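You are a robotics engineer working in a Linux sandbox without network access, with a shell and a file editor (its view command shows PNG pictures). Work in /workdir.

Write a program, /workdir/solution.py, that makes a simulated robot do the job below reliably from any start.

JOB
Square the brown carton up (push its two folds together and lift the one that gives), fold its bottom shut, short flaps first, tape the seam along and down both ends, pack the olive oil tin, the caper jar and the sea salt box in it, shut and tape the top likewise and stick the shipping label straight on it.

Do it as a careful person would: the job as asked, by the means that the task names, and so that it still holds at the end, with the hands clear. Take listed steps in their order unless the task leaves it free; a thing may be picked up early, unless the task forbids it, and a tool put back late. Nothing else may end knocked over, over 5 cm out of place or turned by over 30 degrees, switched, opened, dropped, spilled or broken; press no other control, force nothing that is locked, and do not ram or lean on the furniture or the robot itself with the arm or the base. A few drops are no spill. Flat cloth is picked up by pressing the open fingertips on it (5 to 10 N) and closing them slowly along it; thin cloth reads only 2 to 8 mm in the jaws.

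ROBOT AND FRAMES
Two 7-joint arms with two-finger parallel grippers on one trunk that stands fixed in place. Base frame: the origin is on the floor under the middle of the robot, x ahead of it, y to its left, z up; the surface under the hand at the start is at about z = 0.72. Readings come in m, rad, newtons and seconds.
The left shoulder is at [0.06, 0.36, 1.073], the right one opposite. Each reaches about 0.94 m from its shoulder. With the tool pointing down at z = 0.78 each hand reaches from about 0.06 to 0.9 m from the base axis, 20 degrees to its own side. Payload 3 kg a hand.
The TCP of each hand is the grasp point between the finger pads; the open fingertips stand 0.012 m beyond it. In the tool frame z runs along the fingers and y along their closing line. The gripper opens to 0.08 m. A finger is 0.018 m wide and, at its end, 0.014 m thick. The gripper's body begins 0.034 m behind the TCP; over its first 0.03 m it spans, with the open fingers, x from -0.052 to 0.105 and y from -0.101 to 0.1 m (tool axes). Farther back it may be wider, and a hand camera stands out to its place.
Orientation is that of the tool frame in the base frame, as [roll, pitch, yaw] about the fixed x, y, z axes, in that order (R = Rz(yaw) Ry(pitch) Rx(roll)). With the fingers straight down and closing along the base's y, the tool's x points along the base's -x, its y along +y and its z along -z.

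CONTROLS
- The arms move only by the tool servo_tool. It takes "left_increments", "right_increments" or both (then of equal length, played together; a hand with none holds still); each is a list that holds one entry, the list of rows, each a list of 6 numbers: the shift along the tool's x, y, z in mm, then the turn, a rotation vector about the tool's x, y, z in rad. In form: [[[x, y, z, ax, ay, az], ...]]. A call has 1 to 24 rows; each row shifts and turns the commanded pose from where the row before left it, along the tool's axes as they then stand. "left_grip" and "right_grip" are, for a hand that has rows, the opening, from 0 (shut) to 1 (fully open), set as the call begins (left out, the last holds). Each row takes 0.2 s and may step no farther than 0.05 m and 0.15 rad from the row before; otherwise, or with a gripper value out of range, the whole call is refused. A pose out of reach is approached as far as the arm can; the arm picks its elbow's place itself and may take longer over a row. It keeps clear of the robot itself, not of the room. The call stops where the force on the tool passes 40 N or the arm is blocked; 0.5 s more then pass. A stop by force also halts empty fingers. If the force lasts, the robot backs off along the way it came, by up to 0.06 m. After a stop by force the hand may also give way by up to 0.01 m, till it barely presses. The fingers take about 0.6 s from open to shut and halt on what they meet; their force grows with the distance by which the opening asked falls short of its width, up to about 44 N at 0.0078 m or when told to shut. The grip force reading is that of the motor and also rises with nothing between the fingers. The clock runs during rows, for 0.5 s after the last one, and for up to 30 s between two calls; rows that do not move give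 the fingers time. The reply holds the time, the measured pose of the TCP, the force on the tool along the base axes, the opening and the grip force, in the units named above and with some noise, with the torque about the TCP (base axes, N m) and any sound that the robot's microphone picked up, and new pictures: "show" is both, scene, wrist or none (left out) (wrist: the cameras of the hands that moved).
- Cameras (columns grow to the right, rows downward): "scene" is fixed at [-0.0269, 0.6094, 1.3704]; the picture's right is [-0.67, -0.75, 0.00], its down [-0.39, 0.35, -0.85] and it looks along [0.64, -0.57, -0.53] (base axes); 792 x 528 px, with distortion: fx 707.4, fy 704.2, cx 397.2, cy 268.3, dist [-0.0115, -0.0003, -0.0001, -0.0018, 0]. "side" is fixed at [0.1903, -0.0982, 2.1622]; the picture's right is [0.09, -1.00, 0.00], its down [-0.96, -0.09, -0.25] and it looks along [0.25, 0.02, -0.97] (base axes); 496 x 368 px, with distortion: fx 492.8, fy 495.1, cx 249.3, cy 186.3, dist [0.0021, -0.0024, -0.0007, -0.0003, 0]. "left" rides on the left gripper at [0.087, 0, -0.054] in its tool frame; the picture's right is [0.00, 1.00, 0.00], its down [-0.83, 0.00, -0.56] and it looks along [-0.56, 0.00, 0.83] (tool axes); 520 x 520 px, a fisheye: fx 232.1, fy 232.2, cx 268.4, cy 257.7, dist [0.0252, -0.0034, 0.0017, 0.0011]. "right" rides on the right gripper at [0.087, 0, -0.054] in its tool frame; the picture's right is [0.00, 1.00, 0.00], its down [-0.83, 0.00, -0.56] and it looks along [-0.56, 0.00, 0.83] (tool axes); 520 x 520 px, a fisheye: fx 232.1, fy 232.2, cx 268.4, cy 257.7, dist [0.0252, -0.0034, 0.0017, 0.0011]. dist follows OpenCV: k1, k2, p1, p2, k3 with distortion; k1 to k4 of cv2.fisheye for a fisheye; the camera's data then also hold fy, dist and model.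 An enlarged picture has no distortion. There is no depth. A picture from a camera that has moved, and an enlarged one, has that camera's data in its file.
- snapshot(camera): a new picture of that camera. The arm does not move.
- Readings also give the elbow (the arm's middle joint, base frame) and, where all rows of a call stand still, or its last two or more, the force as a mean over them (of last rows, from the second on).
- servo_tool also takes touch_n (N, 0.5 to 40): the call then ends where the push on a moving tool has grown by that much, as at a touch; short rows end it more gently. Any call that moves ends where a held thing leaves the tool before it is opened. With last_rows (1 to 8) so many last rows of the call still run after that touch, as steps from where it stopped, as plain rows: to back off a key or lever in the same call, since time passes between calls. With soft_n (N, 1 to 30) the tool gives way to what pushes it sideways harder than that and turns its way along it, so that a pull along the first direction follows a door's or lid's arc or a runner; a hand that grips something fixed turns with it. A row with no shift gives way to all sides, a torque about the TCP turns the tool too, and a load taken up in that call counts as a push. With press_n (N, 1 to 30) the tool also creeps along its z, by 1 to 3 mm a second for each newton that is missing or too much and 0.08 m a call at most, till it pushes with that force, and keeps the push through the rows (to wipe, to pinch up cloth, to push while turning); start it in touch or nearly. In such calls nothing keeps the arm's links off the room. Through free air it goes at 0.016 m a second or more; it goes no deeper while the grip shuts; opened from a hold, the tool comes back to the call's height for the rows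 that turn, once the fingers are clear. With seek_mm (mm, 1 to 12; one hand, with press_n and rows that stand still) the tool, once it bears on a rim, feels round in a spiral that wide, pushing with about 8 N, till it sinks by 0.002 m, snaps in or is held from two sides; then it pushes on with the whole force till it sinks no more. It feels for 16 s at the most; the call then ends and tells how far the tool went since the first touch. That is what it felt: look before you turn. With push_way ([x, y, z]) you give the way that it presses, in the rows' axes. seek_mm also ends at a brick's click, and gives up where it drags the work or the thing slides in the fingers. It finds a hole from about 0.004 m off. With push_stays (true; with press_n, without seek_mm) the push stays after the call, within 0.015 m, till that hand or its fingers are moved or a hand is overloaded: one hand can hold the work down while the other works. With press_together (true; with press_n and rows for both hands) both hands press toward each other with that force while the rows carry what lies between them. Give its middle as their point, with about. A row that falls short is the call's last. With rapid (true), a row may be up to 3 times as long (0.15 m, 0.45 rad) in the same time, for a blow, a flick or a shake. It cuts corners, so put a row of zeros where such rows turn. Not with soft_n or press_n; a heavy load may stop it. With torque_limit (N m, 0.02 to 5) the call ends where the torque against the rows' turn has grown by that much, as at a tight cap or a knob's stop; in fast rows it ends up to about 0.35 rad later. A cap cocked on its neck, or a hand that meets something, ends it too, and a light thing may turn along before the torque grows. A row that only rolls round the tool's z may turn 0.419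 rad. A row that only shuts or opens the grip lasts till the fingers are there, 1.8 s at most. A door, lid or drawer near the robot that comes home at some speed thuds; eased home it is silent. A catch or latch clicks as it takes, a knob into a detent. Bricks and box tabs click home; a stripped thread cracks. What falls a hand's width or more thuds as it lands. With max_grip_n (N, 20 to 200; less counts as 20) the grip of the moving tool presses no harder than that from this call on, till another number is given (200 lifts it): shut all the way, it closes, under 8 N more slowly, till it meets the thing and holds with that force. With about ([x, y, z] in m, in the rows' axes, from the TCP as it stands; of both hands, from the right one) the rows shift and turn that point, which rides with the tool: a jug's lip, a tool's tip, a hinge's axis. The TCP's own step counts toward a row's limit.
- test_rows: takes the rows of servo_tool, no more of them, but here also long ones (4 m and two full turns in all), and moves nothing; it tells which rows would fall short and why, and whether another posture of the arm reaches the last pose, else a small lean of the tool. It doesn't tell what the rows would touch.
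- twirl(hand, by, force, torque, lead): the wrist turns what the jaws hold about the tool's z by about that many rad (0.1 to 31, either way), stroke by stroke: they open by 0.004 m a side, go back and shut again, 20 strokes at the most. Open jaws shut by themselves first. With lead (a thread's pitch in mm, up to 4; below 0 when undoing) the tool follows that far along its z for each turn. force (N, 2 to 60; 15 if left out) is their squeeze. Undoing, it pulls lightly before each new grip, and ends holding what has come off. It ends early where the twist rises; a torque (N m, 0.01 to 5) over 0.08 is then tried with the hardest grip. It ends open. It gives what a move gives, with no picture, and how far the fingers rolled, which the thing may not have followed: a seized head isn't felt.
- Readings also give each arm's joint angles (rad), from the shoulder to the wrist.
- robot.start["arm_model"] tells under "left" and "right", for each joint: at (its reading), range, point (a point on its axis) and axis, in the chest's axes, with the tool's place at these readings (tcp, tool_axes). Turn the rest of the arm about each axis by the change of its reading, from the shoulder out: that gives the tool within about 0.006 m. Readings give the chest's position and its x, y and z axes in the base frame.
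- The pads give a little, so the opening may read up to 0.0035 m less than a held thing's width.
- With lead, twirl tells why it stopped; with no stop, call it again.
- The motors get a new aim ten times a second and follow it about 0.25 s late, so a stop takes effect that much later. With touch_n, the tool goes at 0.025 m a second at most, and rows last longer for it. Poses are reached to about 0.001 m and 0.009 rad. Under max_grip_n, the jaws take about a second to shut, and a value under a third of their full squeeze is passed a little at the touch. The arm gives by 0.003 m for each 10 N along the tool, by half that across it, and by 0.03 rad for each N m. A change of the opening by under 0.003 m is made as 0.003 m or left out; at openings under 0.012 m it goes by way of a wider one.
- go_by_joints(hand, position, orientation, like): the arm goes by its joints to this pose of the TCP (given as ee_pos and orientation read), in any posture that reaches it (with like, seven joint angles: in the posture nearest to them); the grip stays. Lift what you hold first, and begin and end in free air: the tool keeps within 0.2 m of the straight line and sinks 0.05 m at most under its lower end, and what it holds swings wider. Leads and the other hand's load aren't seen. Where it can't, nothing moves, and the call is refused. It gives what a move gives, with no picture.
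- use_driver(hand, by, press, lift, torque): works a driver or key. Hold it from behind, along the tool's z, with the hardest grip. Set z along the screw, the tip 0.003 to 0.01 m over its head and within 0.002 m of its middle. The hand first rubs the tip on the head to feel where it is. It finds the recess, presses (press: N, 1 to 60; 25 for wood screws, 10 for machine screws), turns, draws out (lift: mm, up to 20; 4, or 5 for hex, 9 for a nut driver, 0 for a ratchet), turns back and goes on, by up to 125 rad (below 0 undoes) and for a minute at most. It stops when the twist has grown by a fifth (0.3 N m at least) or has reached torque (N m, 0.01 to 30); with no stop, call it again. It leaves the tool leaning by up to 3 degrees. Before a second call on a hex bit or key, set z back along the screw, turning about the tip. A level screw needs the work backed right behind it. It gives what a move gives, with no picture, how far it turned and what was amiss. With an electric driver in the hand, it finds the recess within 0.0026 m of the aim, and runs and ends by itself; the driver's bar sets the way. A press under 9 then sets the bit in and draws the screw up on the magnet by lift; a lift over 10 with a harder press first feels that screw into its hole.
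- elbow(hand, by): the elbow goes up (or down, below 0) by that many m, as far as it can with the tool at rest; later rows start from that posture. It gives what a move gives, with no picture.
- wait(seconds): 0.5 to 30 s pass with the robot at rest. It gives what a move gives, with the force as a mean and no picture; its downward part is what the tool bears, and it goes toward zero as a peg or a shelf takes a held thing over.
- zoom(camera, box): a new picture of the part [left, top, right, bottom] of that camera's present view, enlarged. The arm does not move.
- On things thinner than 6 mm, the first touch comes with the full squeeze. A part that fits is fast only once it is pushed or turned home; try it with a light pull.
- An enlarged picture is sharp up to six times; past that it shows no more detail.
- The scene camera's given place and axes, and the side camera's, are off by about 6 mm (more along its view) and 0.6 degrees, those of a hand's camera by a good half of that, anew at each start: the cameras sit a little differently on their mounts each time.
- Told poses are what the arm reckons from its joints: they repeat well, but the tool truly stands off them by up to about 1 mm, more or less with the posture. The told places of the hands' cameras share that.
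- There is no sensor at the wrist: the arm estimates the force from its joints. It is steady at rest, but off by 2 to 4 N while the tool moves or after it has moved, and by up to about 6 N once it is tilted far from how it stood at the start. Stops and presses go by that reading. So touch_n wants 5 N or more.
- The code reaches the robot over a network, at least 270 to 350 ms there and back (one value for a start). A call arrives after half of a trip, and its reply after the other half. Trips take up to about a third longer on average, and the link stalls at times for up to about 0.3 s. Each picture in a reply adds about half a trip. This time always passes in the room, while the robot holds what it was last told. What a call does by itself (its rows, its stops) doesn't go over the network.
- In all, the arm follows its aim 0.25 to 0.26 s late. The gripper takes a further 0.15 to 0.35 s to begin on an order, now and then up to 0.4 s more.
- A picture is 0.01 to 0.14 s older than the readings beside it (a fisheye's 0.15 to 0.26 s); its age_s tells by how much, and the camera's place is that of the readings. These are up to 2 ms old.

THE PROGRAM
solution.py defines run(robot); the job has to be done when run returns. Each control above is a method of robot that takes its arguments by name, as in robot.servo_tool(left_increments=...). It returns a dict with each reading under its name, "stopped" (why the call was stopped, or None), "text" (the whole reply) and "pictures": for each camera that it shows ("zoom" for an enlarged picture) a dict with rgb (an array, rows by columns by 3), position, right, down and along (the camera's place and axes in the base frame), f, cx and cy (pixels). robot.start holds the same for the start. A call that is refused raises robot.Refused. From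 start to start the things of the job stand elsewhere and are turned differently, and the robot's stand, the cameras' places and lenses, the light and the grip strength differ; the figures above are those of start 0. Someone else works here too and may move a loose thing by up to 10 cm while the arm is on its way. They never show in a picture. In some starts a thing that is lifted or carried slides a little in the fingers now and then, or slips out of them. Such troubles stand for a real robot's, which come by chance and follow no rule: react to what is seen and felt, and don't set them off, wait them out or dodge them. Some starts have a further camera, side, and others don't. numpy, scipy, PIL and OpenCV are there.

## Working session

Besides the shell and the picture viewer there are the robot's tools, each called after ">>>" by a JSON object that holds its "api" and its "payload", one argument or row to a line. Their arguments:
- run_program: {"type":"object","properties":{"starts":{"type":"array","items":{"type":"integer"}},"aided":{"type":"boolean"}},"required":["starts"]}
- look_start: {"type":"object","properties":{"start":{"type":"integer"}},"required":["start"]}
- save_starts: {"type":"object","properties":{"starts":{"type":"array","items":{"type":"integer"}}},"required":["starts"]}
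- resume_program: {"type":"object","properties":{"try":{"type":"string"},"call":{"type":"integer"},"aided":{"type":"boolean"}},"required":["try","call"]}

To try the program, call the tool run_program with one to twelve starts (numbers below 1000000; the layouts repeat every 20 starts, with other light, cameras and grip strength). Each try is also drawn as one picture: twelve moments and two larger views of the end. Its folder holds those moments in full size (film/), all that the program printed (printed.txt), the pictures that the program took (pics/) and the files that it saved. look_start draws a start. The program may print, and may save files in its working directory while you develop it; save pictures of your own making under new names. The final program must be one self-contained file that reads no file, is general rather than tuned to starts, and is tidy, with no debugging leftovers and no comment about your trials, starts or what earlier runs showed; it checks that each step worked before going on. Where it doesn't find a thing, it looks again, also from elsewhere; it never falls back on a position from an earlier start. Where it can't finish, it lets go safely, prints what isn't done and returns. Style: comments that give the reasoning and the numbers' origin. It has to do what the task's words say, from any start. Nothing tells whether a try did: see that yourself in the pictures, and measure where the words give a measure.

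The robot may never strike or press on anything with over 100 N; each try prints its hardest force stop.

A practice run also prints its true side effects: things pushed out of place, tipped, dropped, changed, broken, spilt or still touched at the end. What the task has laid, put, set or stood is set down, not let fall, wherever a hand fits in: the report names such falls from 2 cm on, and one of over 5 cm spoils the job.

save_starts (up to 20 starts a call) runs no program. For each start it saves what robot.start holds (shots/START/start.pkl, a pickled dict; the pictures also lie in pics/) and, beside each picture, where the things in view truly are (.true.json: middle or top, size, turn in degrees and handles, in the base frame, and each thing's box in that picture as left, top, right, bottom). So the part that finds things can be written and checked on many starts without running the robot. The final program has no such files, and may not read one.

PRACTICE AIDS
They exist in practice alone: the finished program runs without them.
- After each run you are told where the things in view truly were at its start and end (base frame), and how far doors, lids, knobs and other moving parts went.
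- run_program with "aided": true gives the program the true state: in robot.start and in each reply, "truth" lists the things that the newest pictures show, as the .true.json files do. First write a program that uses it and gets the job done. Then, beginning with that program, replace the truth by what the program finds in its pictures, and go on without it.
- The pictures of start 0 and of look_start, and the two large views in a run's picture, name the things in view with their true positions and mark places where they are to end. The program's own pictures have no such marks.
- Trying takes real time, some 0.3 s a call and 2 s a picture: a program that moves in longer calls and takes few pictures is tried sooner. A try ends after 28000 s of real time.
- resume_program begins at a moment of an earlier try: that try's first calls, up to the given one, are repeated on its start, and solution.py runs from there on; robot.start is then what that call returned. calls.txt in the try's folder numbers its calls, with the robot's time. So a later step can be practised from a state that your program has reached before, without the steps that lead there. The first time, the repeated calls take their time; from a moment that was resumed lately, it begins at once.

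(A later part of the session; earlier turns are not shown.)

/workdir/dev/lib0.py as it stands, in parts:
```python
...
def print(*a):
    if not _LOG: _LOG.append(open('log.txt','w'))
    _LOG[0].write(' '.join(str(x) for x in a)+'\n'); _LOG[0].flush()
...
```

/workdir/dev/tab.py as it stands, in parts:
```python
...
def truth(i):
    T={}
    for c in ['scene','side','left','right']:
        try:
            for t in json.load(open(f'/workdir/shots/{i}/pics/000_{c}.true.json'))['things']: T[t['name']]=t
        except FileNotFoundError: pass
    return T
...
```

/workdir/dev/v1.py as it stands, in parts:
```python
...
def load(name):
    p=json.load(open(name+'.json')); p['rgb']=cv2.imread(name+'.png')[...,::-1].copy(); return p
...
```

```bash
cd /workdir; cat dev/lib3.py dev/lib4.py; for f in e32 e39 e40 e43; do echo "#### $f"; cat dev/$f.py; done
```

```text
HW=0.0505
def carry(b,hands,c0,way,**kw):
    """way: list of (centre, rotation since the start)"""
    P={h:b.cmd[h] for h in hands}
    return b.move(**{h:[(c+Q@(P[h][0]-c0),Q@P[h][1]) for c,Q in way] for h in hands},**kw)
def turnway(c0,yaw0,c1,yaw1,top):
    way=[(c0+Z*0.015,np.eye(3))]
    for t in np.linspace(0,1,15):
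        c=c0+(c1-c0)*t; c[2]=top; way.append((c,rot(Z,yaw0+(yaw1-yaw0)*t)@rot(Y,90*t)@rot(Z,-yaw0)))
    return way+[(c1+Z*0.012,way[-1][1])]
def wallp(k,s,gap,lam,x=0,z=-0.025,w=0.05):
    R=k.C@rot(X,-s*lam)@frame(-Z,s*Y); n=s*k.C[:,1]
    return touch(R,k.at(x,s*(0.07+TH+gap),z),n,w),R
def swivel(b,k,yaw):
    S=lambda k,s,g:wallp(k,s,g,30,w=0.08)
    go(b,'left',up(S(k,1,0.05),0.12),gl=0.08); go(b,'right',up(S(k,-1,0.05),0.12),gr=0.08)
    b.move(left=S(k,1,0.02),right=S(k,-1,0.02),step=0.02); b.move(left=S(k,1,0.001),right=S(k,-1,0.001),step=0.004)
    ks=[Box(k.o,a,k.o[2]) for a in np.linspace(k.yaw,yaw,12)]; k=ks[-1]
    b.move(left=[S(j,1,0.0) for j in ks],right=[S(j,-1,0.0) for j in ks],hold=1,tag='swivel')
    b.move(left=S(k,1,0.03),right=S(k,-1,0.03),step=0.01)
def squeeze_turn(b,k,c1,yaw1):
    S=lambda s,g:wallp(k,s,g,82,x=-0.055,z=-0.02)
    b.move(left=S(1,0.03),right=S(-1,0.03),gl=0.05,gr=0.05); b.move(left=S(1,0.015),right=S(-1,0.015),step=0.01); b.move(left=S(1,-0.005),right=S(-1,-0.005),step=0.003,hold=2,tag='squeeze')
    c0=k.at(0,0,-HW); c1=A(*c1,T+E); way=turnway(c0,k.yaw,c1,yaw1,T+0.17)
    carry(b,('left','right'),c0,way+[],step=0.012,turn=0.09,hold=1,tag='turned'); b.state('air',name='sq')
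    b.move(**{h:up(b.cmd[h],-0.012) for h in b.cmd},step=0.003,hold=1,tag='down')
    y=rot(Z,yaw1)[:,1]
    b.move(left=[shift(b.cmd['left'],y*0.025),shift(b.cmd['left'],y*0.06+Z*0.15)],right=[shift(b.cmd['right'],-y*0.025),shift(b.cmd['right'],-y*0.06+Z*0.15)])
def tip_up(b,c0,yaw0,rise,reach,c1,yaw1,az=-10):
    C=rot(Z,yaw0); R=C@rot(Z,az)@frame(X,Y); P=c0+C@A(-reach+0.016,0,rise); back=-C[:,0]
    go(b,'left',(P+back*0.08+Z*0.15,rot(C[:,1],40)@R),(P+back*0.05,R),gl=0.04,tag='pre'); b.state('pre',('left',),name='tip')
    b.move(left=(P,R),step=0.02); b.grip('left',0,hold=3,tag='pinch')
    carry(b,('left',),c0,turnway(c0,yaw0,c1,yaw1,T+0.17),step=0.015,turn=0.1,hold=1,tag='tipped'); b.state('air',('scene','left'),name='tip2')
    b.move(left=up(b.cmd['left'],-0.012),step=0.003,hold=1,tag='down'); b.grip('left',0.03,hold=1); b.move(left=up(b.cmd['left'],0.1))
def splay_pose(k,s,be,back=0):
    C=k.C; lean=np.interp(be,[-90,-20],[3,20]); R=C@rot(X,-s*lean)@frame(-Z,s*Y); r=np.interp(be,[-150,-90],[0.045,0.055])
    n=C@rot(X,s*be)@(s*Y); u=C@rot(X,s*be)@Z
    return touch(R,k.at(0,s*0.07,0)+u*r-n*back,-n,0.06),R
def splay(b,k,amax):
    S=lambda s,be,back=0:splay_pose(k,s,be,back)
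    go(b,'left',up(S(1,0,0.0),0.1),gl=0.06); go(b,'right',shift(up(S(-1,0,0.0),0.1),-k.C[:,1]*0.1),up(S(-1,0,0.0),0.1),gr=0.06)
    b.move(left=up(S(1,0,0.018),0.04),right=up(S(-1,0,0.018),0.04),step=0.02); b.move(left=S(1,0,0.018),right=S(-1,0,0.018),step=0.005)
    for xs in (np.arange(0,-31,-3),np.arange(-35,-91,-5),np.arange(-95,amax-1,-5)):
        b.move(left=[S(1,x) for x in xs],right=[S(-1,x) for x in xs],step=0.005,hold=2,tag='splay'); b.state(cams=('left','right'))
    xs=np.arange(amax,-59,8)
    b.move(left=[S(1,x,0.003) for x in xs]+[up(S(1,-60),0.15)],right=[S(-1,x,0.003) for x in xs]+[up(S(-1,-60),0.15)],step=0.02)
HOME={'left':[0.5,0,0,2,0,1.1,0],'right':[0,0,0,2,0,1.1,0]}
def pack(b,k,c,yaw,ztop,width,off,lean_pick,lean_put,x,ztip,force,depth=0.015):
    """grip 'off' before the middle (camera side is +), hand yaw = carton's -180"""
    yaw=min((yaw+a for a in (-360,-180,0,180)),key=lambda a:abs(a+100)); G=rot(Z,yaw+180)
    R=G@rot(Y,lean_pick)@frame(-Z,X); P=A(c[0],c[1],ztop-depth)-G[:,0]*off-R[:,2]*0.012
    go(b,'left',(A(P[0],P[1],1.02),R),up((P,R),0.06),gl=0.08); b.move(left=(P,R),step=0.015)
    f0=b.force('left'); b.grip('left',0,hold=3,max_grip_n=force,tag='grip')
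    b.move(left=up((P,R),0.03),step=0.01,hold=3,tag='lift'); b.move(left=(A(P[0],P[1],1.0),R),step=0.03)
    R2=k.C@rot(Y,lean_put)@frame(-Z,X); Q=k.at(x,0,0); Q[2]=ztip; Q-=R2[:,2]*0.012
    go(b,'left',(A(Q[0],Q[1],1.0),R2),step=0.03,turn=0.1); b.state('over',('left','scene'))
    b.move(left=up((Q,R2),0.04),step=0.02,hold=2,tag='in'); b.move(left=(Q,R2),step=0.004,hold=2,tag='down')
    b.grip('left',width+0.006,hold=3,tag='open'); b.move(left=up((Q,R2),0.04),step=0.01); b.move(left=(A(Q[0],Q[1],0.97),R2)); b.state('packed',('left',),name=f'p{b.n}')
    print([(n,t['centre'],t['yaw'],t['tilt']) for n,t in b.truth.items() if n in('olive oil tin','caper jar','sea salt box')])
def raise_pose(k,s,be,back=0):
    C=k.C; R=C@rot(X,-s*25)@frame(-Z,s*Y); n=C@rot(X,s*be)@(s*Y); u=C@rot(X,s*be)@Z; h=k.at(0,s*0.07,0)
    if be<-25: return h+u*FL+n*TH+R[:,0]*(0.009+back),R
    return touch(R,h+u*0.058+n*(TH+back),n,0.06),R
def unsplay(b,k,a0,amax):
    S=lambda s,be,back=0:raise_pose(k,s,be,back)
    go(b,'left',up(S(1,a0,0.015),0.15),gl=0.06,max_grip_n=200); go(b,'right',up(S(-1,a0,0.015),0.15),gr=0.06)
    b.move(left=up(S(1,a0,0.015),0.04),right=up(S(-1,a0,0.015),0.04)); b.move(left=S(1,a0,0.015),right=S(-1,a0,0.015),step=0.008)
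    for xs in (np.arange(a0,-40,4),np.arange(-40,1,4)):
        b.move(left=[S(1,x) for x in xs],right=[S(-1,x) for x in xs],step=0.005,hold=2,tag='raise'); b.state(cams=('left','right'))
    for am in amax:
        xs=np.arange(0,am+1,4); b.move(left=[S(1,x) for x in xs],right=[S(-1,x) for x in xs],hold=2,tag=f'raise{am}'); b.state(cams=('left','right'))
        xs=np.arange(am,-40,-8); b.move(left=[S(1,x) for x in xs],right=[S(-1,x) for x in xs],hold=2); b.state('rest',cams=('left','right'))
        if b.truth['brown carton back top flap']['now']>-3: break
        xs=np.arange(-36,1,6); b.move(left=[S(1,x) for x in xs],right=[S(-1,x) for x in xs])
    b.move(left=up(b.cmd['left'],0.15),right=up(b.cmd['right'],0.15))
def edge_short(k,s,al,lift=0):
    C=k.C; lam=np.interp(al,[0,25,60,90],[20,30,25,15]); d=np.interp(al,[0,15,40,70],[.003,.003,.002,.001])
    R=C@rot(Y,s*lam)@frame(-Z,Y); n=C@rot(Y,-s*al)@(s*X); u=C@rot(Y,-s*al)@Z
    p=k.at(s*0.105,0.02,-.004)+n*TH
    if al+lam<85: p=p+u*0.0665-R@A(0,0,0.012)
    else: p=touch(R,p+u*np.interp(al,[60,80],[0.060,0.052]),n,0)
    return p+Z*(lift-d),R
def fold_one(b,k,s,amax):
    S=lambda *a:edge_short(k,s,*a)
    go(b,'left',S(0,0.08),gl=0); b.move(left=S(0,0.015),step=0.02); b.move(left=S(0),step=0.003)
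    for xs in (np.arange(2,41,2),np.arange(43,amax+1,3)):
        b.move(left=[S(x) for x in xs],hold=2,tag='short'); b.state(cams=('left',))
    b.move(left=[S(x,0.003) for x in np.arange(amax,45,-8)]+[S(45,0.08)]); b.state('rest',cams=('left',))

def fold_long(b,k):
    C=k.C; y=C[:,1]
    def hold(z,x=0,tilt=0):
        R=C@rot(X,-8)@rot(Y,tilt)@frame(-Z,Y); return touch(R,k.at(x,0.028,z),Z,0.08),R
    go(b,'right',shift(edge(k,-1,0,0.1),-y*0.14),gr=0.06)
    go(b,'left',hold(0.12,0.01,18),gl=0.08); b.move(left=hold(0.055,0.01,18),step=0.02)
    b.move(left=[hold(0.006,0.008,18),hold(0.004,-0.005,18),hold(0.0,-0.005,5),hold(-0.006)],step=0.005,turn=0.05,tag='hold'); b.state(cams=('left',))
    b.move(right=[shift(edge(k,-1,0,0.02),-y*0.05),edge(k,-1,0,0.015)]); b.move(right=edge(k,-1,0),step=0.003)
    b.move(right=[edge(k,-1,x) for x in np.arange(2,39,2)],hold=2,tag='B38'); b.state(cams=('left',))
    b.move(left=[hold(0.07),shift(hold(0.12),y*0.04)],step=0.02)
    b.move(left=edge(k,1,0,0.012),gl=0.06); b.move(left=edge(k,1,0),step=0.003)
    b.move(left=[edge(k,1,x) for x in np.arange(2,39,2)],hold=2,tag='A38'); b.state(cams=('left',))
    xs=np.arange(41,93,3)
    b.move(left=[edge(k,1,x) for x in xs],right=[edge(k,-1,x) for x in xs],hold=2,tag='shut')
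    b.move(right=shift(edge(k,-1,92),C@A(0.045,-0.012,0)),step=0.008,tag='slid')
    xs=np.arange(85,34,-8)
    b.move(left=[edge(k,1,x,0.004) for x in xs]+[shift(edge(k,1,35,0.03),y*0.03)]); b.state('one',cams=('left',))
    D=diag(k,-0.009); back=lambda d:shift(D,-D[1][:,2]*d)
    go(b,'left',back(0.12),gl=0.08); b.move(left=back(0.03),step=0.01); b.move(left=D,step=0.004,hold=2,tag='holdboth')
    P=b.cmd['right']; b.move(right=[shift(P,-P[1][:,2]*0.05),shift(P,-P[1][:,2]*0.08+Z*0.12)],step=0.02)
#### e32
def main(b):
    k=locate(b,0.892); print(k.o,k.yaw)
    for h,y in (('left',0.1),('right',-0.45)):
        p,R=b.cmd[h]; go(b,h,(A(p[0],p[1],1.08),R))
    go(b,'right',(A(0.55,-0.5,1.1),down(0)))
    shift_by_flap(b,'left',k,Box((0.48,-0.2),40,0.892),1)
    k=locate(b,0.892,'a'); print(k.o,k.yaw)
    fold_long(b,k); k=locate(b,0.892,'b'); print(k.o,k.yaw)
    P=gun_grip(A(0.463,-0.509,0.749)+rot(Z,10)@A(0.007,0,0),10); take_gun(b,P)
    tape(b,k)
    look_end(b,k,-1,'a0'); b.move(left=shift(b.cmd['left'],k.C@A(0.05,0.12,0.1))); look_end(b,k,1,'a1')
#### e39
def main(b):
    k=Box((0.4765,-0.196),40,0.892)
    go(b,'left',(A(0.4,0.1,1.15),down(-40))); b.joints('left',(A(0.45,0.15,1.15),down(-40)),HOME['left'])
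    P=gun_grip(A(0.463,-0.509,0.749)+rot(Z,10)@A(0.007,0,0),10); put_gun(b,P)
    swivel(b,k,0); k=locate(b,0.892); 
    squeeze_turn(b,k,(0.51,-0.2),-10)
    go(b,'right',(A(0.55,-0.5,1.1),down(0)))
    tip_up(b,A(0.51,-0.2,T+E),-10,0.105+TH/2,0.117,A(0.48,-0.2,T+TH+HW),43)
    b.joints('left',(A(0.5,0.1,1.1),down(-80)),HOME['left'])
    k=locate(b,0.823); print(k.o,k.yaw)
    splay(b,k,-140); go(b,'right',(A(0.55,-0.5,1.1),down(0))); k=locate(b,0.823); print(k.o,k.yaw)
    pack(b,k,(0.422,0.16),-38,0.76,0.054,0.045,-14,0,-0.012,0.782,30)
    pack(b,k,(0.596,0.136),-100,0.785,0.052,0,12,12,-0.063,0.786,25)
    pack(b,k,(0.755,0.088),-99,0.76,0.054,0.012,0,0,-0.004,0.789,20,depth=0.02)
    k=locate(b,0.823); print(k.o,k.yaw)
    unsplay(b,k,-76,(16,32,44)); go(b,'right',(A(0.55,-0.5,1.1),down(0))); k=locate(b,0.823,'u'); print(k.o,k.yaw)
#### e40
def main(b):
    k=locate(b,0.823); print(k.o,k.yaw)
    pack(b,k,(0.422,0.16),-38,0.76,0.054,0.045,-14,0,-0.006,0.782,30)
    pack(b,k,(0.596,0.136),-100,0.785,0.052,0,16,16,-0.072,0.789,25)
    pack(b,k,(0.755,0.088),-99,0.76,0.054,0.012,0,0,-0.002,0.789,20,depth=0.02)
    k=locate(b,0.823); print(k.o,k.yaw)
    unsplay(b,k,-76,(24,)); go(b,'right',(A(0.55,-0.5,1.1),down(0))); k=locate(b,0.823,'u'); print(k.o,k.yaw)
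    fold_one(b,k,-1,112); fold_one(b,k,1,101)
    k=locate(b,0.823,'v'); print(k.o,k.yaw)
    fold_long(b,k); go(b,'right',(A(0.55,-0.38,1.05),down(100))); k=locate(b,0.823,'w',('scene','left','right')); print(k.o,k.yaw)
    P=gun_grip(A(0.463,-0.509,0.749)+rot(Z,10)@A(0.007,0,0),10); take_gun(b,P)
    tape(b,k)
    go(b,'left',(A(0.4,0.1,1.1),down(-40))); b.joints('left',(A(0.45,0.15,1.15),down(-40)),HOME['left']); put_gun(b,P); b.state('end',('scene','left','right'),name='x')
#### e43
def lab(b,tag,name=None):
    b.truth={}; b.snap('left',name and name+'l'); b.snap('scene'); b.snap('right',name and name+'r'); t=b.truth.get('shipping label'); print('   ',tag,t and {k:v for k,v in t.items() if k not in('name','box','size')})
def main(b):
    k=Box((0.479,-0.202),40,0.825)
    go(b,'right',(A(0.62,-0.32,0.98),down(130)))
    go(b,'left',(A(0.5,0.1,1.1),down(-80))); b.joints('left',(A(0.5,0.1,1.1),down(-80)),HOME['left'])
    tip=A(0.686+0.020,-0.045,0.795+0.012)
    def H(tip,yaw,pitch):
        R=rot(Z,yaw)@rot(Y,pitch)@frame(X,Y); return tip-R[:,2]*0.012,R
    go(b,'left',H(tip+A(-0.04,0,0.15),0,35),H(tip+A(-0.04,0,0.03),0,35),gl=0.04); b.move(left=H(tip+A(-0.04,0,-0.006),0,35),step=0.01)
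    b.move(left=[H(tip+A(-0.004,0,-0.006),0,35),H(tip,0,35)],step=0.005,hold=1,tag='at'); lab(b,'at','b')
    b.grip('left',0,hold=3,tag='pinch'); lab(b,'pinched')
    b.move(left=[H(tip+A(-dx,0,dz),0,35) for dx,dz in ((0.01,0.004),(0.03,0.015),(0.06,0.04),(0.08,0.13))],step=0.005,hold=2,tag='pull'); lab(b,'pull')
    L=lambda x,z,p:H(k.at(0.057+x/1000,0.0355,z/1000),k.yaw,p)
    go(b,'left',L(-67,110,35),step=0.02,turn=0.07,hold=3); lab(b,'over','c')
    for i,w in enumerate(([L(-67,69,35)],[L(-78,54,35),L(-86,38,40)],[L(-89,25,48),L(-88,17,55)])):
        b.move(left=w,step=0.004,turn=0.04,hold=2,tag='lay'); lab(b,'lay',f'd{i}')
    b.grip('left',0.012,hold=3,tag='open'); lab(b,'open','e')
    b.move(left=L(-118,20,55),step=0.003,hold=2,tag='back'); lab(b,'back','f')
    b.move(left=[L(-135,35,55),L(-135,100,70)],step=0.01); lab(b,'away','g')
    go(b,'right',(A(0.55,-0.5,1.1),down(0)))
    P=lambda x,z:(k.at(x,0.0355,z+0.012),down(k.yaw-180))
    go(b,'left',P(0.038,0.08),gl=0.03)
    for x in (0.038,0,-0.03):
        b.move(left=P(x,0.03),step=0.02); b.move(left=P(x,-0.003),step=0.004,hold=2,tag='press'); b.move(left=P(x,0.04),step=0.01); lab(b,'pressed')
    b.move(left=P(-0.05,0.12)); lab(b,'end','h')
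```

```bash
cd /workdir; cat dev/lib0.py; cat dev/p1.py; cat dev/L dev/M; nproc; free -g
```

```text
import numpy as np, cv2, json, math
from scipy.spatial.transform import Rotation as Rot
np.set_printoptions(precision=4, suppress=True, linewidth=150)
_LOG=[]
def print(*a):
    if not _LOG: _LOG.append(open('log.txt','w'))
    _LOG[0].write(' '.join(str(x) for x in a)+'\n'); _LOG[0].flush()
def A(*a): return np.array(a, float)
def fm(v,k=0): return '('+','.join(f'{x:.{k}f}' for x in v)+')'
def unit(v): v=np.asarray(v,float); return v/np.linalg.norm(v)
def rot(axis, deg): return Rot.from_rotvec(unit(axis)*np.radians(deg)).as_matrix()
X,Y,Z=np.eye(3)
def frame(z, x):
    z=unit(z); x=unit(np.asarray(x,float)-z*np.dot(x,z)); return np.c_[x,np.cross(z,x),z]
DOWN=frame(-Z,-X)
def down(yaw): return rot(Z,yaw)@DOWN
class Abort(Exception): pass
def run(robot):
    try: main(Bot(robot))
    except Abort: print('ABORT')
class Bot:
    def __init__(s, robot):
        s.r=robot; s.last={}; s.truth={}; s.cmd={}; s.n=-1
        s.take(robot.start)
        if 'left_ee_pos' not in s.last: s.take(robot.wait(seconds=0.5))
        for h in ('left','right'): s.cmd[h]=s.pose(h)
    def take(s, r):
        s.n+=1
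        s.last.update({k:v for k,v in r.items() if k not in('pictures',)})
        if 'left_joint angles' in r:
            with open('q.txt','a') as f: f.write(f"{s.n} L{fm(s.q('left'),2)} {fm(s.pose('left')[0],2)} R{fm(s.q('right'),2)} {fm(s.pose('right')[0],2)}\n")
        for t in r.get('truth',[]) or []: s.truth[t['name']]=t
        return r
    def pose(s,h): return np.array(s.last[h+'_ee_pos']), Rot.from_euler('xyz',s.last[h+'_orientation']).as_matrix()
    def force(s,h): return np.array(s.last[h+'_contact_force'])
    def q(s,h): return np.array(s.last[h+'_joint angles'])
    def rows(s,h,poses):
        p,R=s.cmd[h]; out=[]
        for p2,R2 in poses:
            out.append([*(R.T@(p2-p)*1000), *Rot.from_matrix(R.T@R2).as_rotvec()]); p,R=p2,R2
        return [[float(v) for v in r] for r in out]
    def move(s, left=None, right=None, step=0.045, turn=0.14, gl=None, gr=None, hold=0, tag='', ok=False, **kw):
        ways={h:(w if isinstance(w,list) else [w]) for h,w in (('left',left),('right',right)) if w is not None}
        n=max(len(w) for w in ways.values())
        ways={h:w+[w[-1]]*(n-len(w)) for h,w in ways.items()}
        cur={h:s.cmd[h] for h in ways}; P={h:[] for h in ways}
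        for i in range(n):
            k=1; seg={}
            for h in ways:
                p,R=ways[h][i]; p=np.asarray(p,float); p0,R0=cur[h]
                if R is None: R=R0
                rv=Rot.from_matrix(R0.T@R).as_rotvec(); seg[h]=(p0,R0,p,rv); cur[h]=(p,R)
                k=max(k,math.ceil(np.linalg.norm(p-p0)/step-1e-6),math.ceil(np.linalg.norm(rv)/turn-1e-6))
            for h,(p0,R0,p,rv) in seg.items():
                P[h]+=[(p0+(p-p0)*j/k,R0@Rot.from_rotvec(rv*j/k).as_matrix()) for j in range(1,k+1)]
        for h in P: P[h]+=[P[h][-1]]*hold
        N=len(next(iter(P.values()))); show=kw.pop('show',None)
        for a in range(0,N,24):
            args=dict(kw)
            for h in P: args[h+'_increments']=[s.rows(h,P[h][a:a+24])]
            if gl is not None: args['left_grip']=gl/0.08
            if gr is not None: args['right_grip']=gr/0.08
            if show and a+24>=N: args['show']=show
            r=s.take(s.r.servo_tool(**args))
            for h in P: s.cmd[h]=P[h][a:a+24][-1]
            if a+24<N: s.say('',[],r)
            if r['stopped'] or 'press_n' in kw or 'soft_n' in kw or 'out of reach' in r['text']:
                if r['stopped']: print('  STOP',r['stopped'][:95])
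                for h in P: s.cmd[h]=s.pose(h)
                if r['stopped'] or 'out of reach' in r['text']: break
        bad=(r['stopped'] and 'touch_n' not in kw) or 'out of reach' in r['text']
        s.say(tag,list(P) if tag or bad else [],r)
        if bad and not ok:
            s.state('abort',('scene',),name='z'); print({h:s.q(h) for h in P}); raise Abort()
        return r
    def say(s,tag,hs,r=None):
        for h in hs:
            p,R=s.pose(h); e=(p-s.cmd[h][0])*1000; ea=np.degrees(Rot.from_matrix(R@s.cmd[h][1].T).as_rotvec())
            print(f"#{s.n} {tag} {h[0]} p{fm(p*1000,0)} e{fm(e,0)} a{np.linalg.norm(ea):.1f} F{fm(s.force(h),1)} o{s.last[h+'_opening']*1000:.1f}")
        if r is not None:
            ex=[l for l in r['text'].split('\n') if not l.startswith(('clock','left_','right_','chest','stop')) and 'joints allow' not in l]
            if ex: print('   ',s.n,ex,*([fm(s.q(h),2) for h in s.cmd] if 'leant' in r['text'] else []))
    def joints(s,h,P,like):
        r=s.take(s.r.go_by_joints(hand=h,position=[float(v) for v in P[0]],orientation=[float(v) for v in Rot.from_matrix(P[1]).as_euler('xyz')],like=[float(v) for v in like]))
        s.cmd[h]=P; s.say('joints',[h],r); return r
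    def grip(s,h,w,**kw):
        return s.move(**{h:s.cmd[h], 'g'+h[0]:w},**kw)
    def zoom(s,cam,box,name=None):
        p=s.take(s.r.zoom(camera=cam,box=[int(b) for b in box]))['pictures']['zoom']
        if name: save(p,name)
        return p
    def snap(s,cam,name=None):
        p=s.take(s.r.snapshot(camera=cam))['pictures'][cam]
        if name: save(p,name)
        return p
    def state(s,tag='',cams=('scene',),name=None):
        s.truth={}
        for c in cams: s.snap(c,name and name+'_'+c)
        t=s.truth.get('brown carton'); o=f'   [{tag}] '
        if t: o+=f"C{fm(np.array(t['centre'])*1000)} yaw{t['yaw']} tilt{t['tilt']} "
        for k in sorted(s.truth):
            if 'now' in s.truth[k] and 'carton' in k and abs(s.truth[k]['now'])>0.5: o+=''.join(w[0] if w!='back' else 'k' for w in k.split()[2:])+f"={s.truth[k]['now']:.1f} "
        print(o)
def save(p,name):
    cv2.imwrite(name+'.png',p['rgb'][...,::-1])
    json.dump({k:(np.asarray(v).tolist()) for k,v in p.items() if k!='rgb'},open(name+'.json','w'))
def load(name):
    p=json.load(open(name+'.json')); p['rgb']=cv2.imread(name+'.png')[...,::-1].copy(); return p
def project(c,P):
    P=np.asarray(P,float); v=(P-np.array(c['position']))@np.array([c['right'],c['down'],c['along']]).T
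    x,y,z=v[...,0],v[...,1],v[...,2]; m=c.get('model')
    if m=='fisheye':
        r=np.hypot(x,y)+1e-12; t=np.arctan2(r,z); k=c['dist']; d=t*(1+k[0]*t**2+k[1]*t**4+k[2]*t**6+k[3]*t**8); x,y=x/r*d,y/r*d
    else:
        x,y=x/z,y/z
        if m=='radial':
            k1,k2,p1,p2,k3=c['dist']; r2=x*x+y*y; g=1+k1*r2+k2*r2**2+k3*r2**3
            x,y=x*g+2*p1*x*y+p2*(r2+2*x*x), y*g+p1*(r2+2*y*y)+2*p2*x*y
    return np.stack([c['f']*x+c['cx'],c.get('fy',c['f'])*y+c['cy']],-1)
def rays(c,uv):
    uv=np.asarray(uv,float); x=(uv[...,0]-c['cx'])/c['f']; y=(uv[...,1]-c['cy'])/c.get('fy',c['f'])
    if c.get('model')=='fisheye':
        d=np.hypot(x,y)+1e-12; t=d.copy(); k=c['dist']
        for _ in range(8): t=d/(1+k[0]*t**2+k[1]*t**4+k[2]*t**6+k[3]*t**8)
        v=np.stack([x/d*np.sin(t),y/d*np.sin(t),np.cos(t)],-1)
    else: v=np.stack([x,y,np.ones_like(x)],-1)
    v=v@np.array([c['right'],c['down'],c['along']]); return v/np.linalg.norm(v,axis=-1,keepdims=True)
def onz(c,uv,z):
    v=rays(c,uv); o=np.array(c['position']); return o+v*((z-o[2])/v[...,2])[...,None]
CAM=A(0.087,0,-0.054); CAMA=A(-0.562,0,0.827)
def campose(pos, along, xhint):
    """tool pose that puts the hand camera at pos looking along; xhint ~ tool x"""
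    C=frame(along,xhint); R=C@frame(CAMA,X).T
    return np.asarray(pos)-R@CAM, R
T=0.72
def fingerpts(w):
    return np.array([[x,s*(w/2+y),z] for s in (1,-1) for x,y,z in [(a,b,0.012) for a in (-.009,.009) for b in (0,.014)]])
def touch(R,P,n,w=0.0):
    """TCP position at which the fingertips' foremost point along -n lies at P"""
    F=fingerpts(w)@R.T; m=F.mean(0); return P-m+n*(m@n-(F@n).min())
def cartonpose(b):
    t=b.truth; f=np.array(t['brown carton']['centre']); k=np.array(t['brown carton back wall']['centre'])
    return (f+k)/2, t['brown carton']['yaw']
def touch1(R,P,n,w,toward):
    """like touch, with only the finger that lies toward the given direction"""
    F=fingerpts(w); s=np.sign(R[:,1]@toward); F=F[F[:,1]*s>0]@R.T; m=F.mean(0); return P-m+n*(m@n-(F@n).min())
def up(P,z): return (P[0]+Z*z,P[1])
ROLLER=A(0.225,-0.032,0); TG=A(0.03,0,0.002); G0=np.c_[-Z,X,-Y]
def gunpose(P,lean,C):
    Gw=C@rot(Y,-lean)@G0
    return P+Gw@(TG-ROLLER),Gw@DOWN
from v1 import *
exec(''.join(open(f'/workdir/dev/src/{n}.py').read() for n in ('b_arms','d_poses','e_room')))
def room_of(i):
    V,eye,T=survey(i); v0=[V['v0',h] for h in HANDS]; room=Room(*find_table(v0)); on=room.on_table
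    c=find_flat_carton(v0[:1],on) or find_flat_carton(v0[1:],on)
    p,a=fit(lying_carton,vec(*c.numbers,2),(0.02,0.02,5,0.1),list(V.values()),'card',True)
    room.gun=find_gun(v0,on); room.label=find_label(v0,on); room.leaflet=find_leaflet(v0[1],room)
    for n in GOODS: room.goods[n]=find_good(n,v0[:1],on)
    return room,Place(*p[:3]),T
def fp(r):
    p,b=r; return ('(%.2f %.2f %3.0f)'%tuple(p.numbers) if p else '(   None    )')+''.join(n[-3] for n in b).ljust(2)
if __name__=='__main__':
  t0=time.time(); cl=Clouds(); print(time.time()-t0,{k:len(v) for k,v in vars(cl).items()})
  for i in range(20):
    room,flat,T=room_of(i); t0=time.time(); pr=2.0
    sq=plan_squaring(room,cl,flat,pr); b=plan_bottom(room,cl,pr); s=f'{i:2d} lf%.2f %.2f %.2f'%room.leaflet+' tin%4.0f '%wrap(room.goods[TIN].yaw-T[TIN]['yaw'])+fp((flat,[]))+'sq'+fp(sq)+'bot'+fp(b)
    if b[0]:
        c=plan_clamping(room,cl,b[0],pr); s+='sh'+fp(plan_short_flaps(room,cl,b[0],pr))+'cl'+fp(c)+'end'+fp(plan_on_end(room,cl,c[0] or b[0],pr))
    t=plan_top(room,cl,pr); print(s+'top'+fp(t),t[0] and plan_label(room,t[0]),'%.1fs'%(time.time()-t0))
#!/bin/bash
d=$(ls -d /workdir/runs/* | sort -V | tail -1); echo $d; cat $d/log.txt | cut -c1-${1:-200}; tail -5 $d/printed.txt 2>/dev/null
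#!/usr/bin/env python3
"""M cols width names... : montage of pictures of the last run -> /tmp/a.jpg"""
import sys,glob,cv2,numpy as np,os,re
ds=sorted(glob.glob('/workdir/runs/*'),key=lambda d:int(os.path.basename(d).split('_')[0]))
d=ds[-1]; a=sys.argv[1:]
if a[0].startswith('@'): d=[x for x in ds if int(os.path.basename(x).split('_')[0])==int(a[0][1:])][0]; a=a[1:]
n,w=int(a[0]),int(a[1]); fs=[]
for p in a[2:]: fs+=sorted(glob.glob(os.path.join(d,p+'.png')))
ims=[]
for f in fs:
    i=cv2.imread(f); i=cv2.resize(i,(w,int(w*i.shape[0]/i.shape[1])),interpolation=cv2.INTER_AREA)
    cv2.putText(i,os.path.basename(f)[:-4],(4,16),0,0.5,(0,255,255),1,cv2.LINE_AA); ims.append(i)
rows=[]
for k in range(0,len(ims),n):
    r=ims[k:k+n]; h=max(i.shape[0] for i in r)
    r=np.hstack([np.pad(i,((0,h-i.shape[0]),(0,0),(0,0))) for i in r]); rows.append(np.pad(r,((0,0),(0,n*w-r.shape[1]),(0,0))))
cv2.imwrite('/tmp/a.jpg',np.vstack(rows),[1,90])
2
               total        used        free      shared  buff/cache   available
Mem:               3           0           3           0           0           3
Swap:              0           0           0
```

View /workdir/start0/pics/000_scene.png

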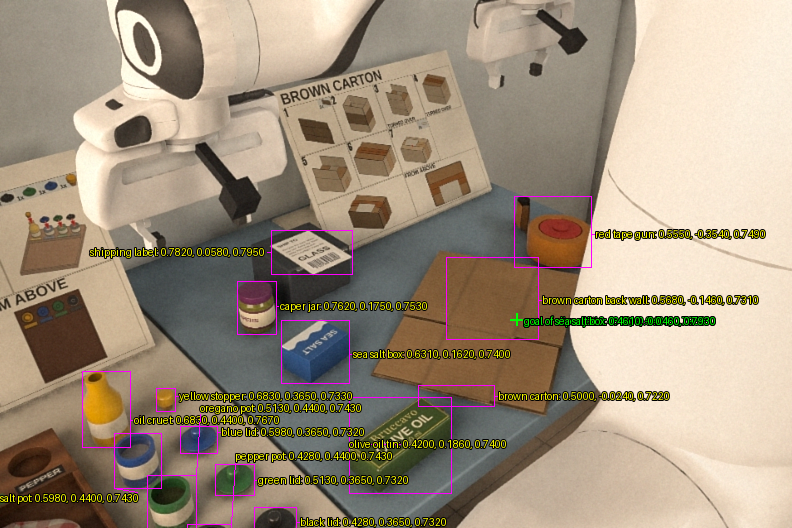

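```bash
cd /workdir; ls runs | head -100 | tr '\n' ' '; ls runs/002_start5 runs/003* runs/001* 2>/dev/null | head -60; cat dev/tab.py; python3 - <<'E'
import json,glob
for i in (5,):
    d=glob.glob(f'/workdir/runs/04[01]_start{i}')[0]
    for k,v in json.load(open(d+'/truth.json')).items(): print(k,{a:b for a,b in v.items() if a not in('name','box')})
E
```

```text
002_start2 003_start0 004_start5 005_start5 006_start5 007_start6 008_start6 009_start6 010_start6 011_start6 012_start5 013_start5 014_start5 015_start5 016_start5 017_start5 018_start5 019_start5 020_start5 021_start5 022_start5 023_start5 024_start5 025_start5 026_start5 027_start5 028_start5 029_start5 030_start5 031_start5 032_start5 033_start5 034_start5 035_start5 036_start5 037_start5 038_start5 039_start5 040_start0 040_start1 040_start10 040_start11 040_start2 040_start3 040_start4 040_start5 040_start6 040_start7 040_start8 040_start9 041_start12 041_start13 041_start14 041_start15 041_start16 041_start17 041_start18 041_start19 041_start30 042_start5 043_start5 044_start5 045_start5 046_start5 047_start5 048_start5 049_start5 050_start5 051_start5 052_start5 053_start5 054_start5 055_start5 056_start5 057_start5 058_start5 059_start5 runs/003_start0:
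calls.txt
film
film.png
g1.json
g1.png
g1z.json
g1z.png
g2z.json
g2z.png
g3z.json
g3z.png
g4z.json
g4z.png
l1z.json
l1z.png
l2z.json
l2z.png
pics
printed.txt
solution.py
import json,pickle,numpy as np
def truth(i):
    T={}
    for c in ['scene','side','left','right']:
        try:
            for t in json.load(open(f'/workdir/shots/{i}/pics/000_{c}.true.json'))['things']: T[t['name']]=t
        except FileNotFoundError: pass
    return T
if __name__=='__main__':
  for i in range(20):
    T=truth(i); s=f'{i:2d} '
    for k,n in [('brown carton','C'),('red tape gun','G'),('shipping label','L'),('olive oil tin','T'),('caper jar','J'),('sea salt box','S'),('carton leaflet','F'),('black lid','B')]:
        t=T.get(k)
        s+= f"{n}({t['centre'][0]:.2f},{t['centre'][1]:+.2f},{t['yaw']:+4.0f}) " if t else n+'(      -        ) '
    print(s)
brown carton {'centre': [0.518, -0.125, 0.722], 'size': [0.21, 0.101, 0.004], 'yaw': -90.0, 'tilt': 0, 'foot_top_z': [0.72, 0.723]}
olive oil tin {'centre': [0.422, 0.16, 0.74], 'size': [0.133, 0.054, 0.04], 'yaw': -38.0, 'tilt': 0, 'foot_top_z': [0.72, 0.76]}
brown carton inside {'top': [0.473, -0.125, 0.793], 'size': [0.198, 0.128], 'yaw': -90.0}
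caper jar {'centre': [0.596, 0.136, 0.753], 'size': [0.052, 0.052, 0.065], 'yaw': -19.0, 'tilt': 0, 'foot_top_z': [0.72, 0.785]}
sea salt box {'centre': [0.755, 0.088, 0.74], 'size': [0.08, 0.054, 0.04], 'yaw': -99.0, 'tilt': 0, 'foot_top_z': [0.72, 0.76]}
shipping label {'centre': [0.743, -0.045, 0.795], 'size': [0.076, 0.114, 0.0], 'yaw': -90.0, 'tilt': 0, 'foot_top_z': [0.794, 0.796]}
brown carton back top flap {'centre': [0.604, -0.265, 0.731], 'handles': [[0.631, -0.265, 0.731]], 'moves': 'turns', 'axis': [0.0, 1.0, 0.0], 'pivot': [0.569, -0.265, 0.731], 'now': 0.0, 'shut_open': [90.0, 0.0]}
brown carton back wall {'centre': [0.518, -0.265, 0.731], 'moves': 'turns', 'axis': [-1.0, 0.0, 0.0], 'pivot': [0.518, -0.37, 0.729], 'now': 178.0, 'shut_open': [90.0, 0.0]}
brown carton front top flap {'centre': [0.604, -0.125, 0.722], 'handles': [[0.632, -0.125, 0.722]], 'moves': 'turns', 'axis': [0.0, -1.0, 0.0], 'pivot': [0.569, -0.125, 0.722], 'now': 0.0, 'shut_open': [90.0, 0.0]}
green lid {'centre': [0.513, 0.265, 0.732], 'size': [0.044, 0.044, 0.025], 'yaw': -90.0, 'tilt': 0, 'foot_top_z': [0.72, 0.745]}
brown carton right top flap {'centre': [0.6, -0.3, 0.724], 'handles': [[0.628, -0.3, 0.724]], 'moves': 'turns', 'axis': [0.0, -1.0, 0.03], 'pivot': [0.565, -0.3, 0.724], 'now': -0.0, 'shut_open': [90.0, 0.0]}
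brown carton left top flap {'centre': [0.6, -0.09, 0.728], 'handles': [[0.628, -0.09, 0.728]], 'moves': 'turns', 'axis': [0.0, 1.0, -0.03], 'pivot': [0.565, -0.09, 0.728], 'now': 0.0, 'shut_open': [90.0, 0.0]}
blue lid {'centre': [0.598, 0.265, 0.732], 'size': [0.044, 0.044, 0.025], 'yaw': -90.0, 'tilt': 0, 'foot_top_z': [0.72, 0.745]}
brown carton right wall {'centre': [0.518, -0.3, 0.724], 'moves': 'turns', 'axis': [-1.0, 0.0, 0.0], 'pivot': [0.518, -0.23, 0.723], 'now': 2.0, 'shut_open': [90.0, 0.0]}
brown carton left wall {'centre': [0.518, -0.09, 0.728], 'moves': 'turns', 'axis': [-1.0, 0.0, 0.0], 'pivot': [0.518, -0.16, 0.729], 'now': 2.0, 'shut_open': [90.0, 0.0]}
black lid {'centre': [0.428, 0.265, 0.732], 'size': [0.044, 0.044, 0.025], 'yaw': -90.0, 'tilt': 0, 'foot_top_z': [0.72, 0.745]}
red tape gun {'centre': [0.552, -0.476, 0.749], 'size': [0.307, 0.125, 0.058], 'yaw': 10.0, 'tilt': 0, 'foot_top_z': [0.72, 0.778], 'handles': [[0.463, -0.51, 0.749]]}
label feeder {'centre': [0.769, -0.045, 0.757], 'size': [0.12, 0.118, 0.075], 'yaw': -90.0, 'tilt': 0, 'foot_top_z': [0.72, 0.795]}
brown carton right bottom flap {'centre': [0.435, -0.3, 0.724], 'handles': [[0.408, -0.278, 0.723]], 'moves': 'turns', 'axis': [0.0, 1.0, -0.03], 'pivot': [0.471, -0.3, 0.724], 'now': -0.0, 'shut_open': [90.0, 0.0]}
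```

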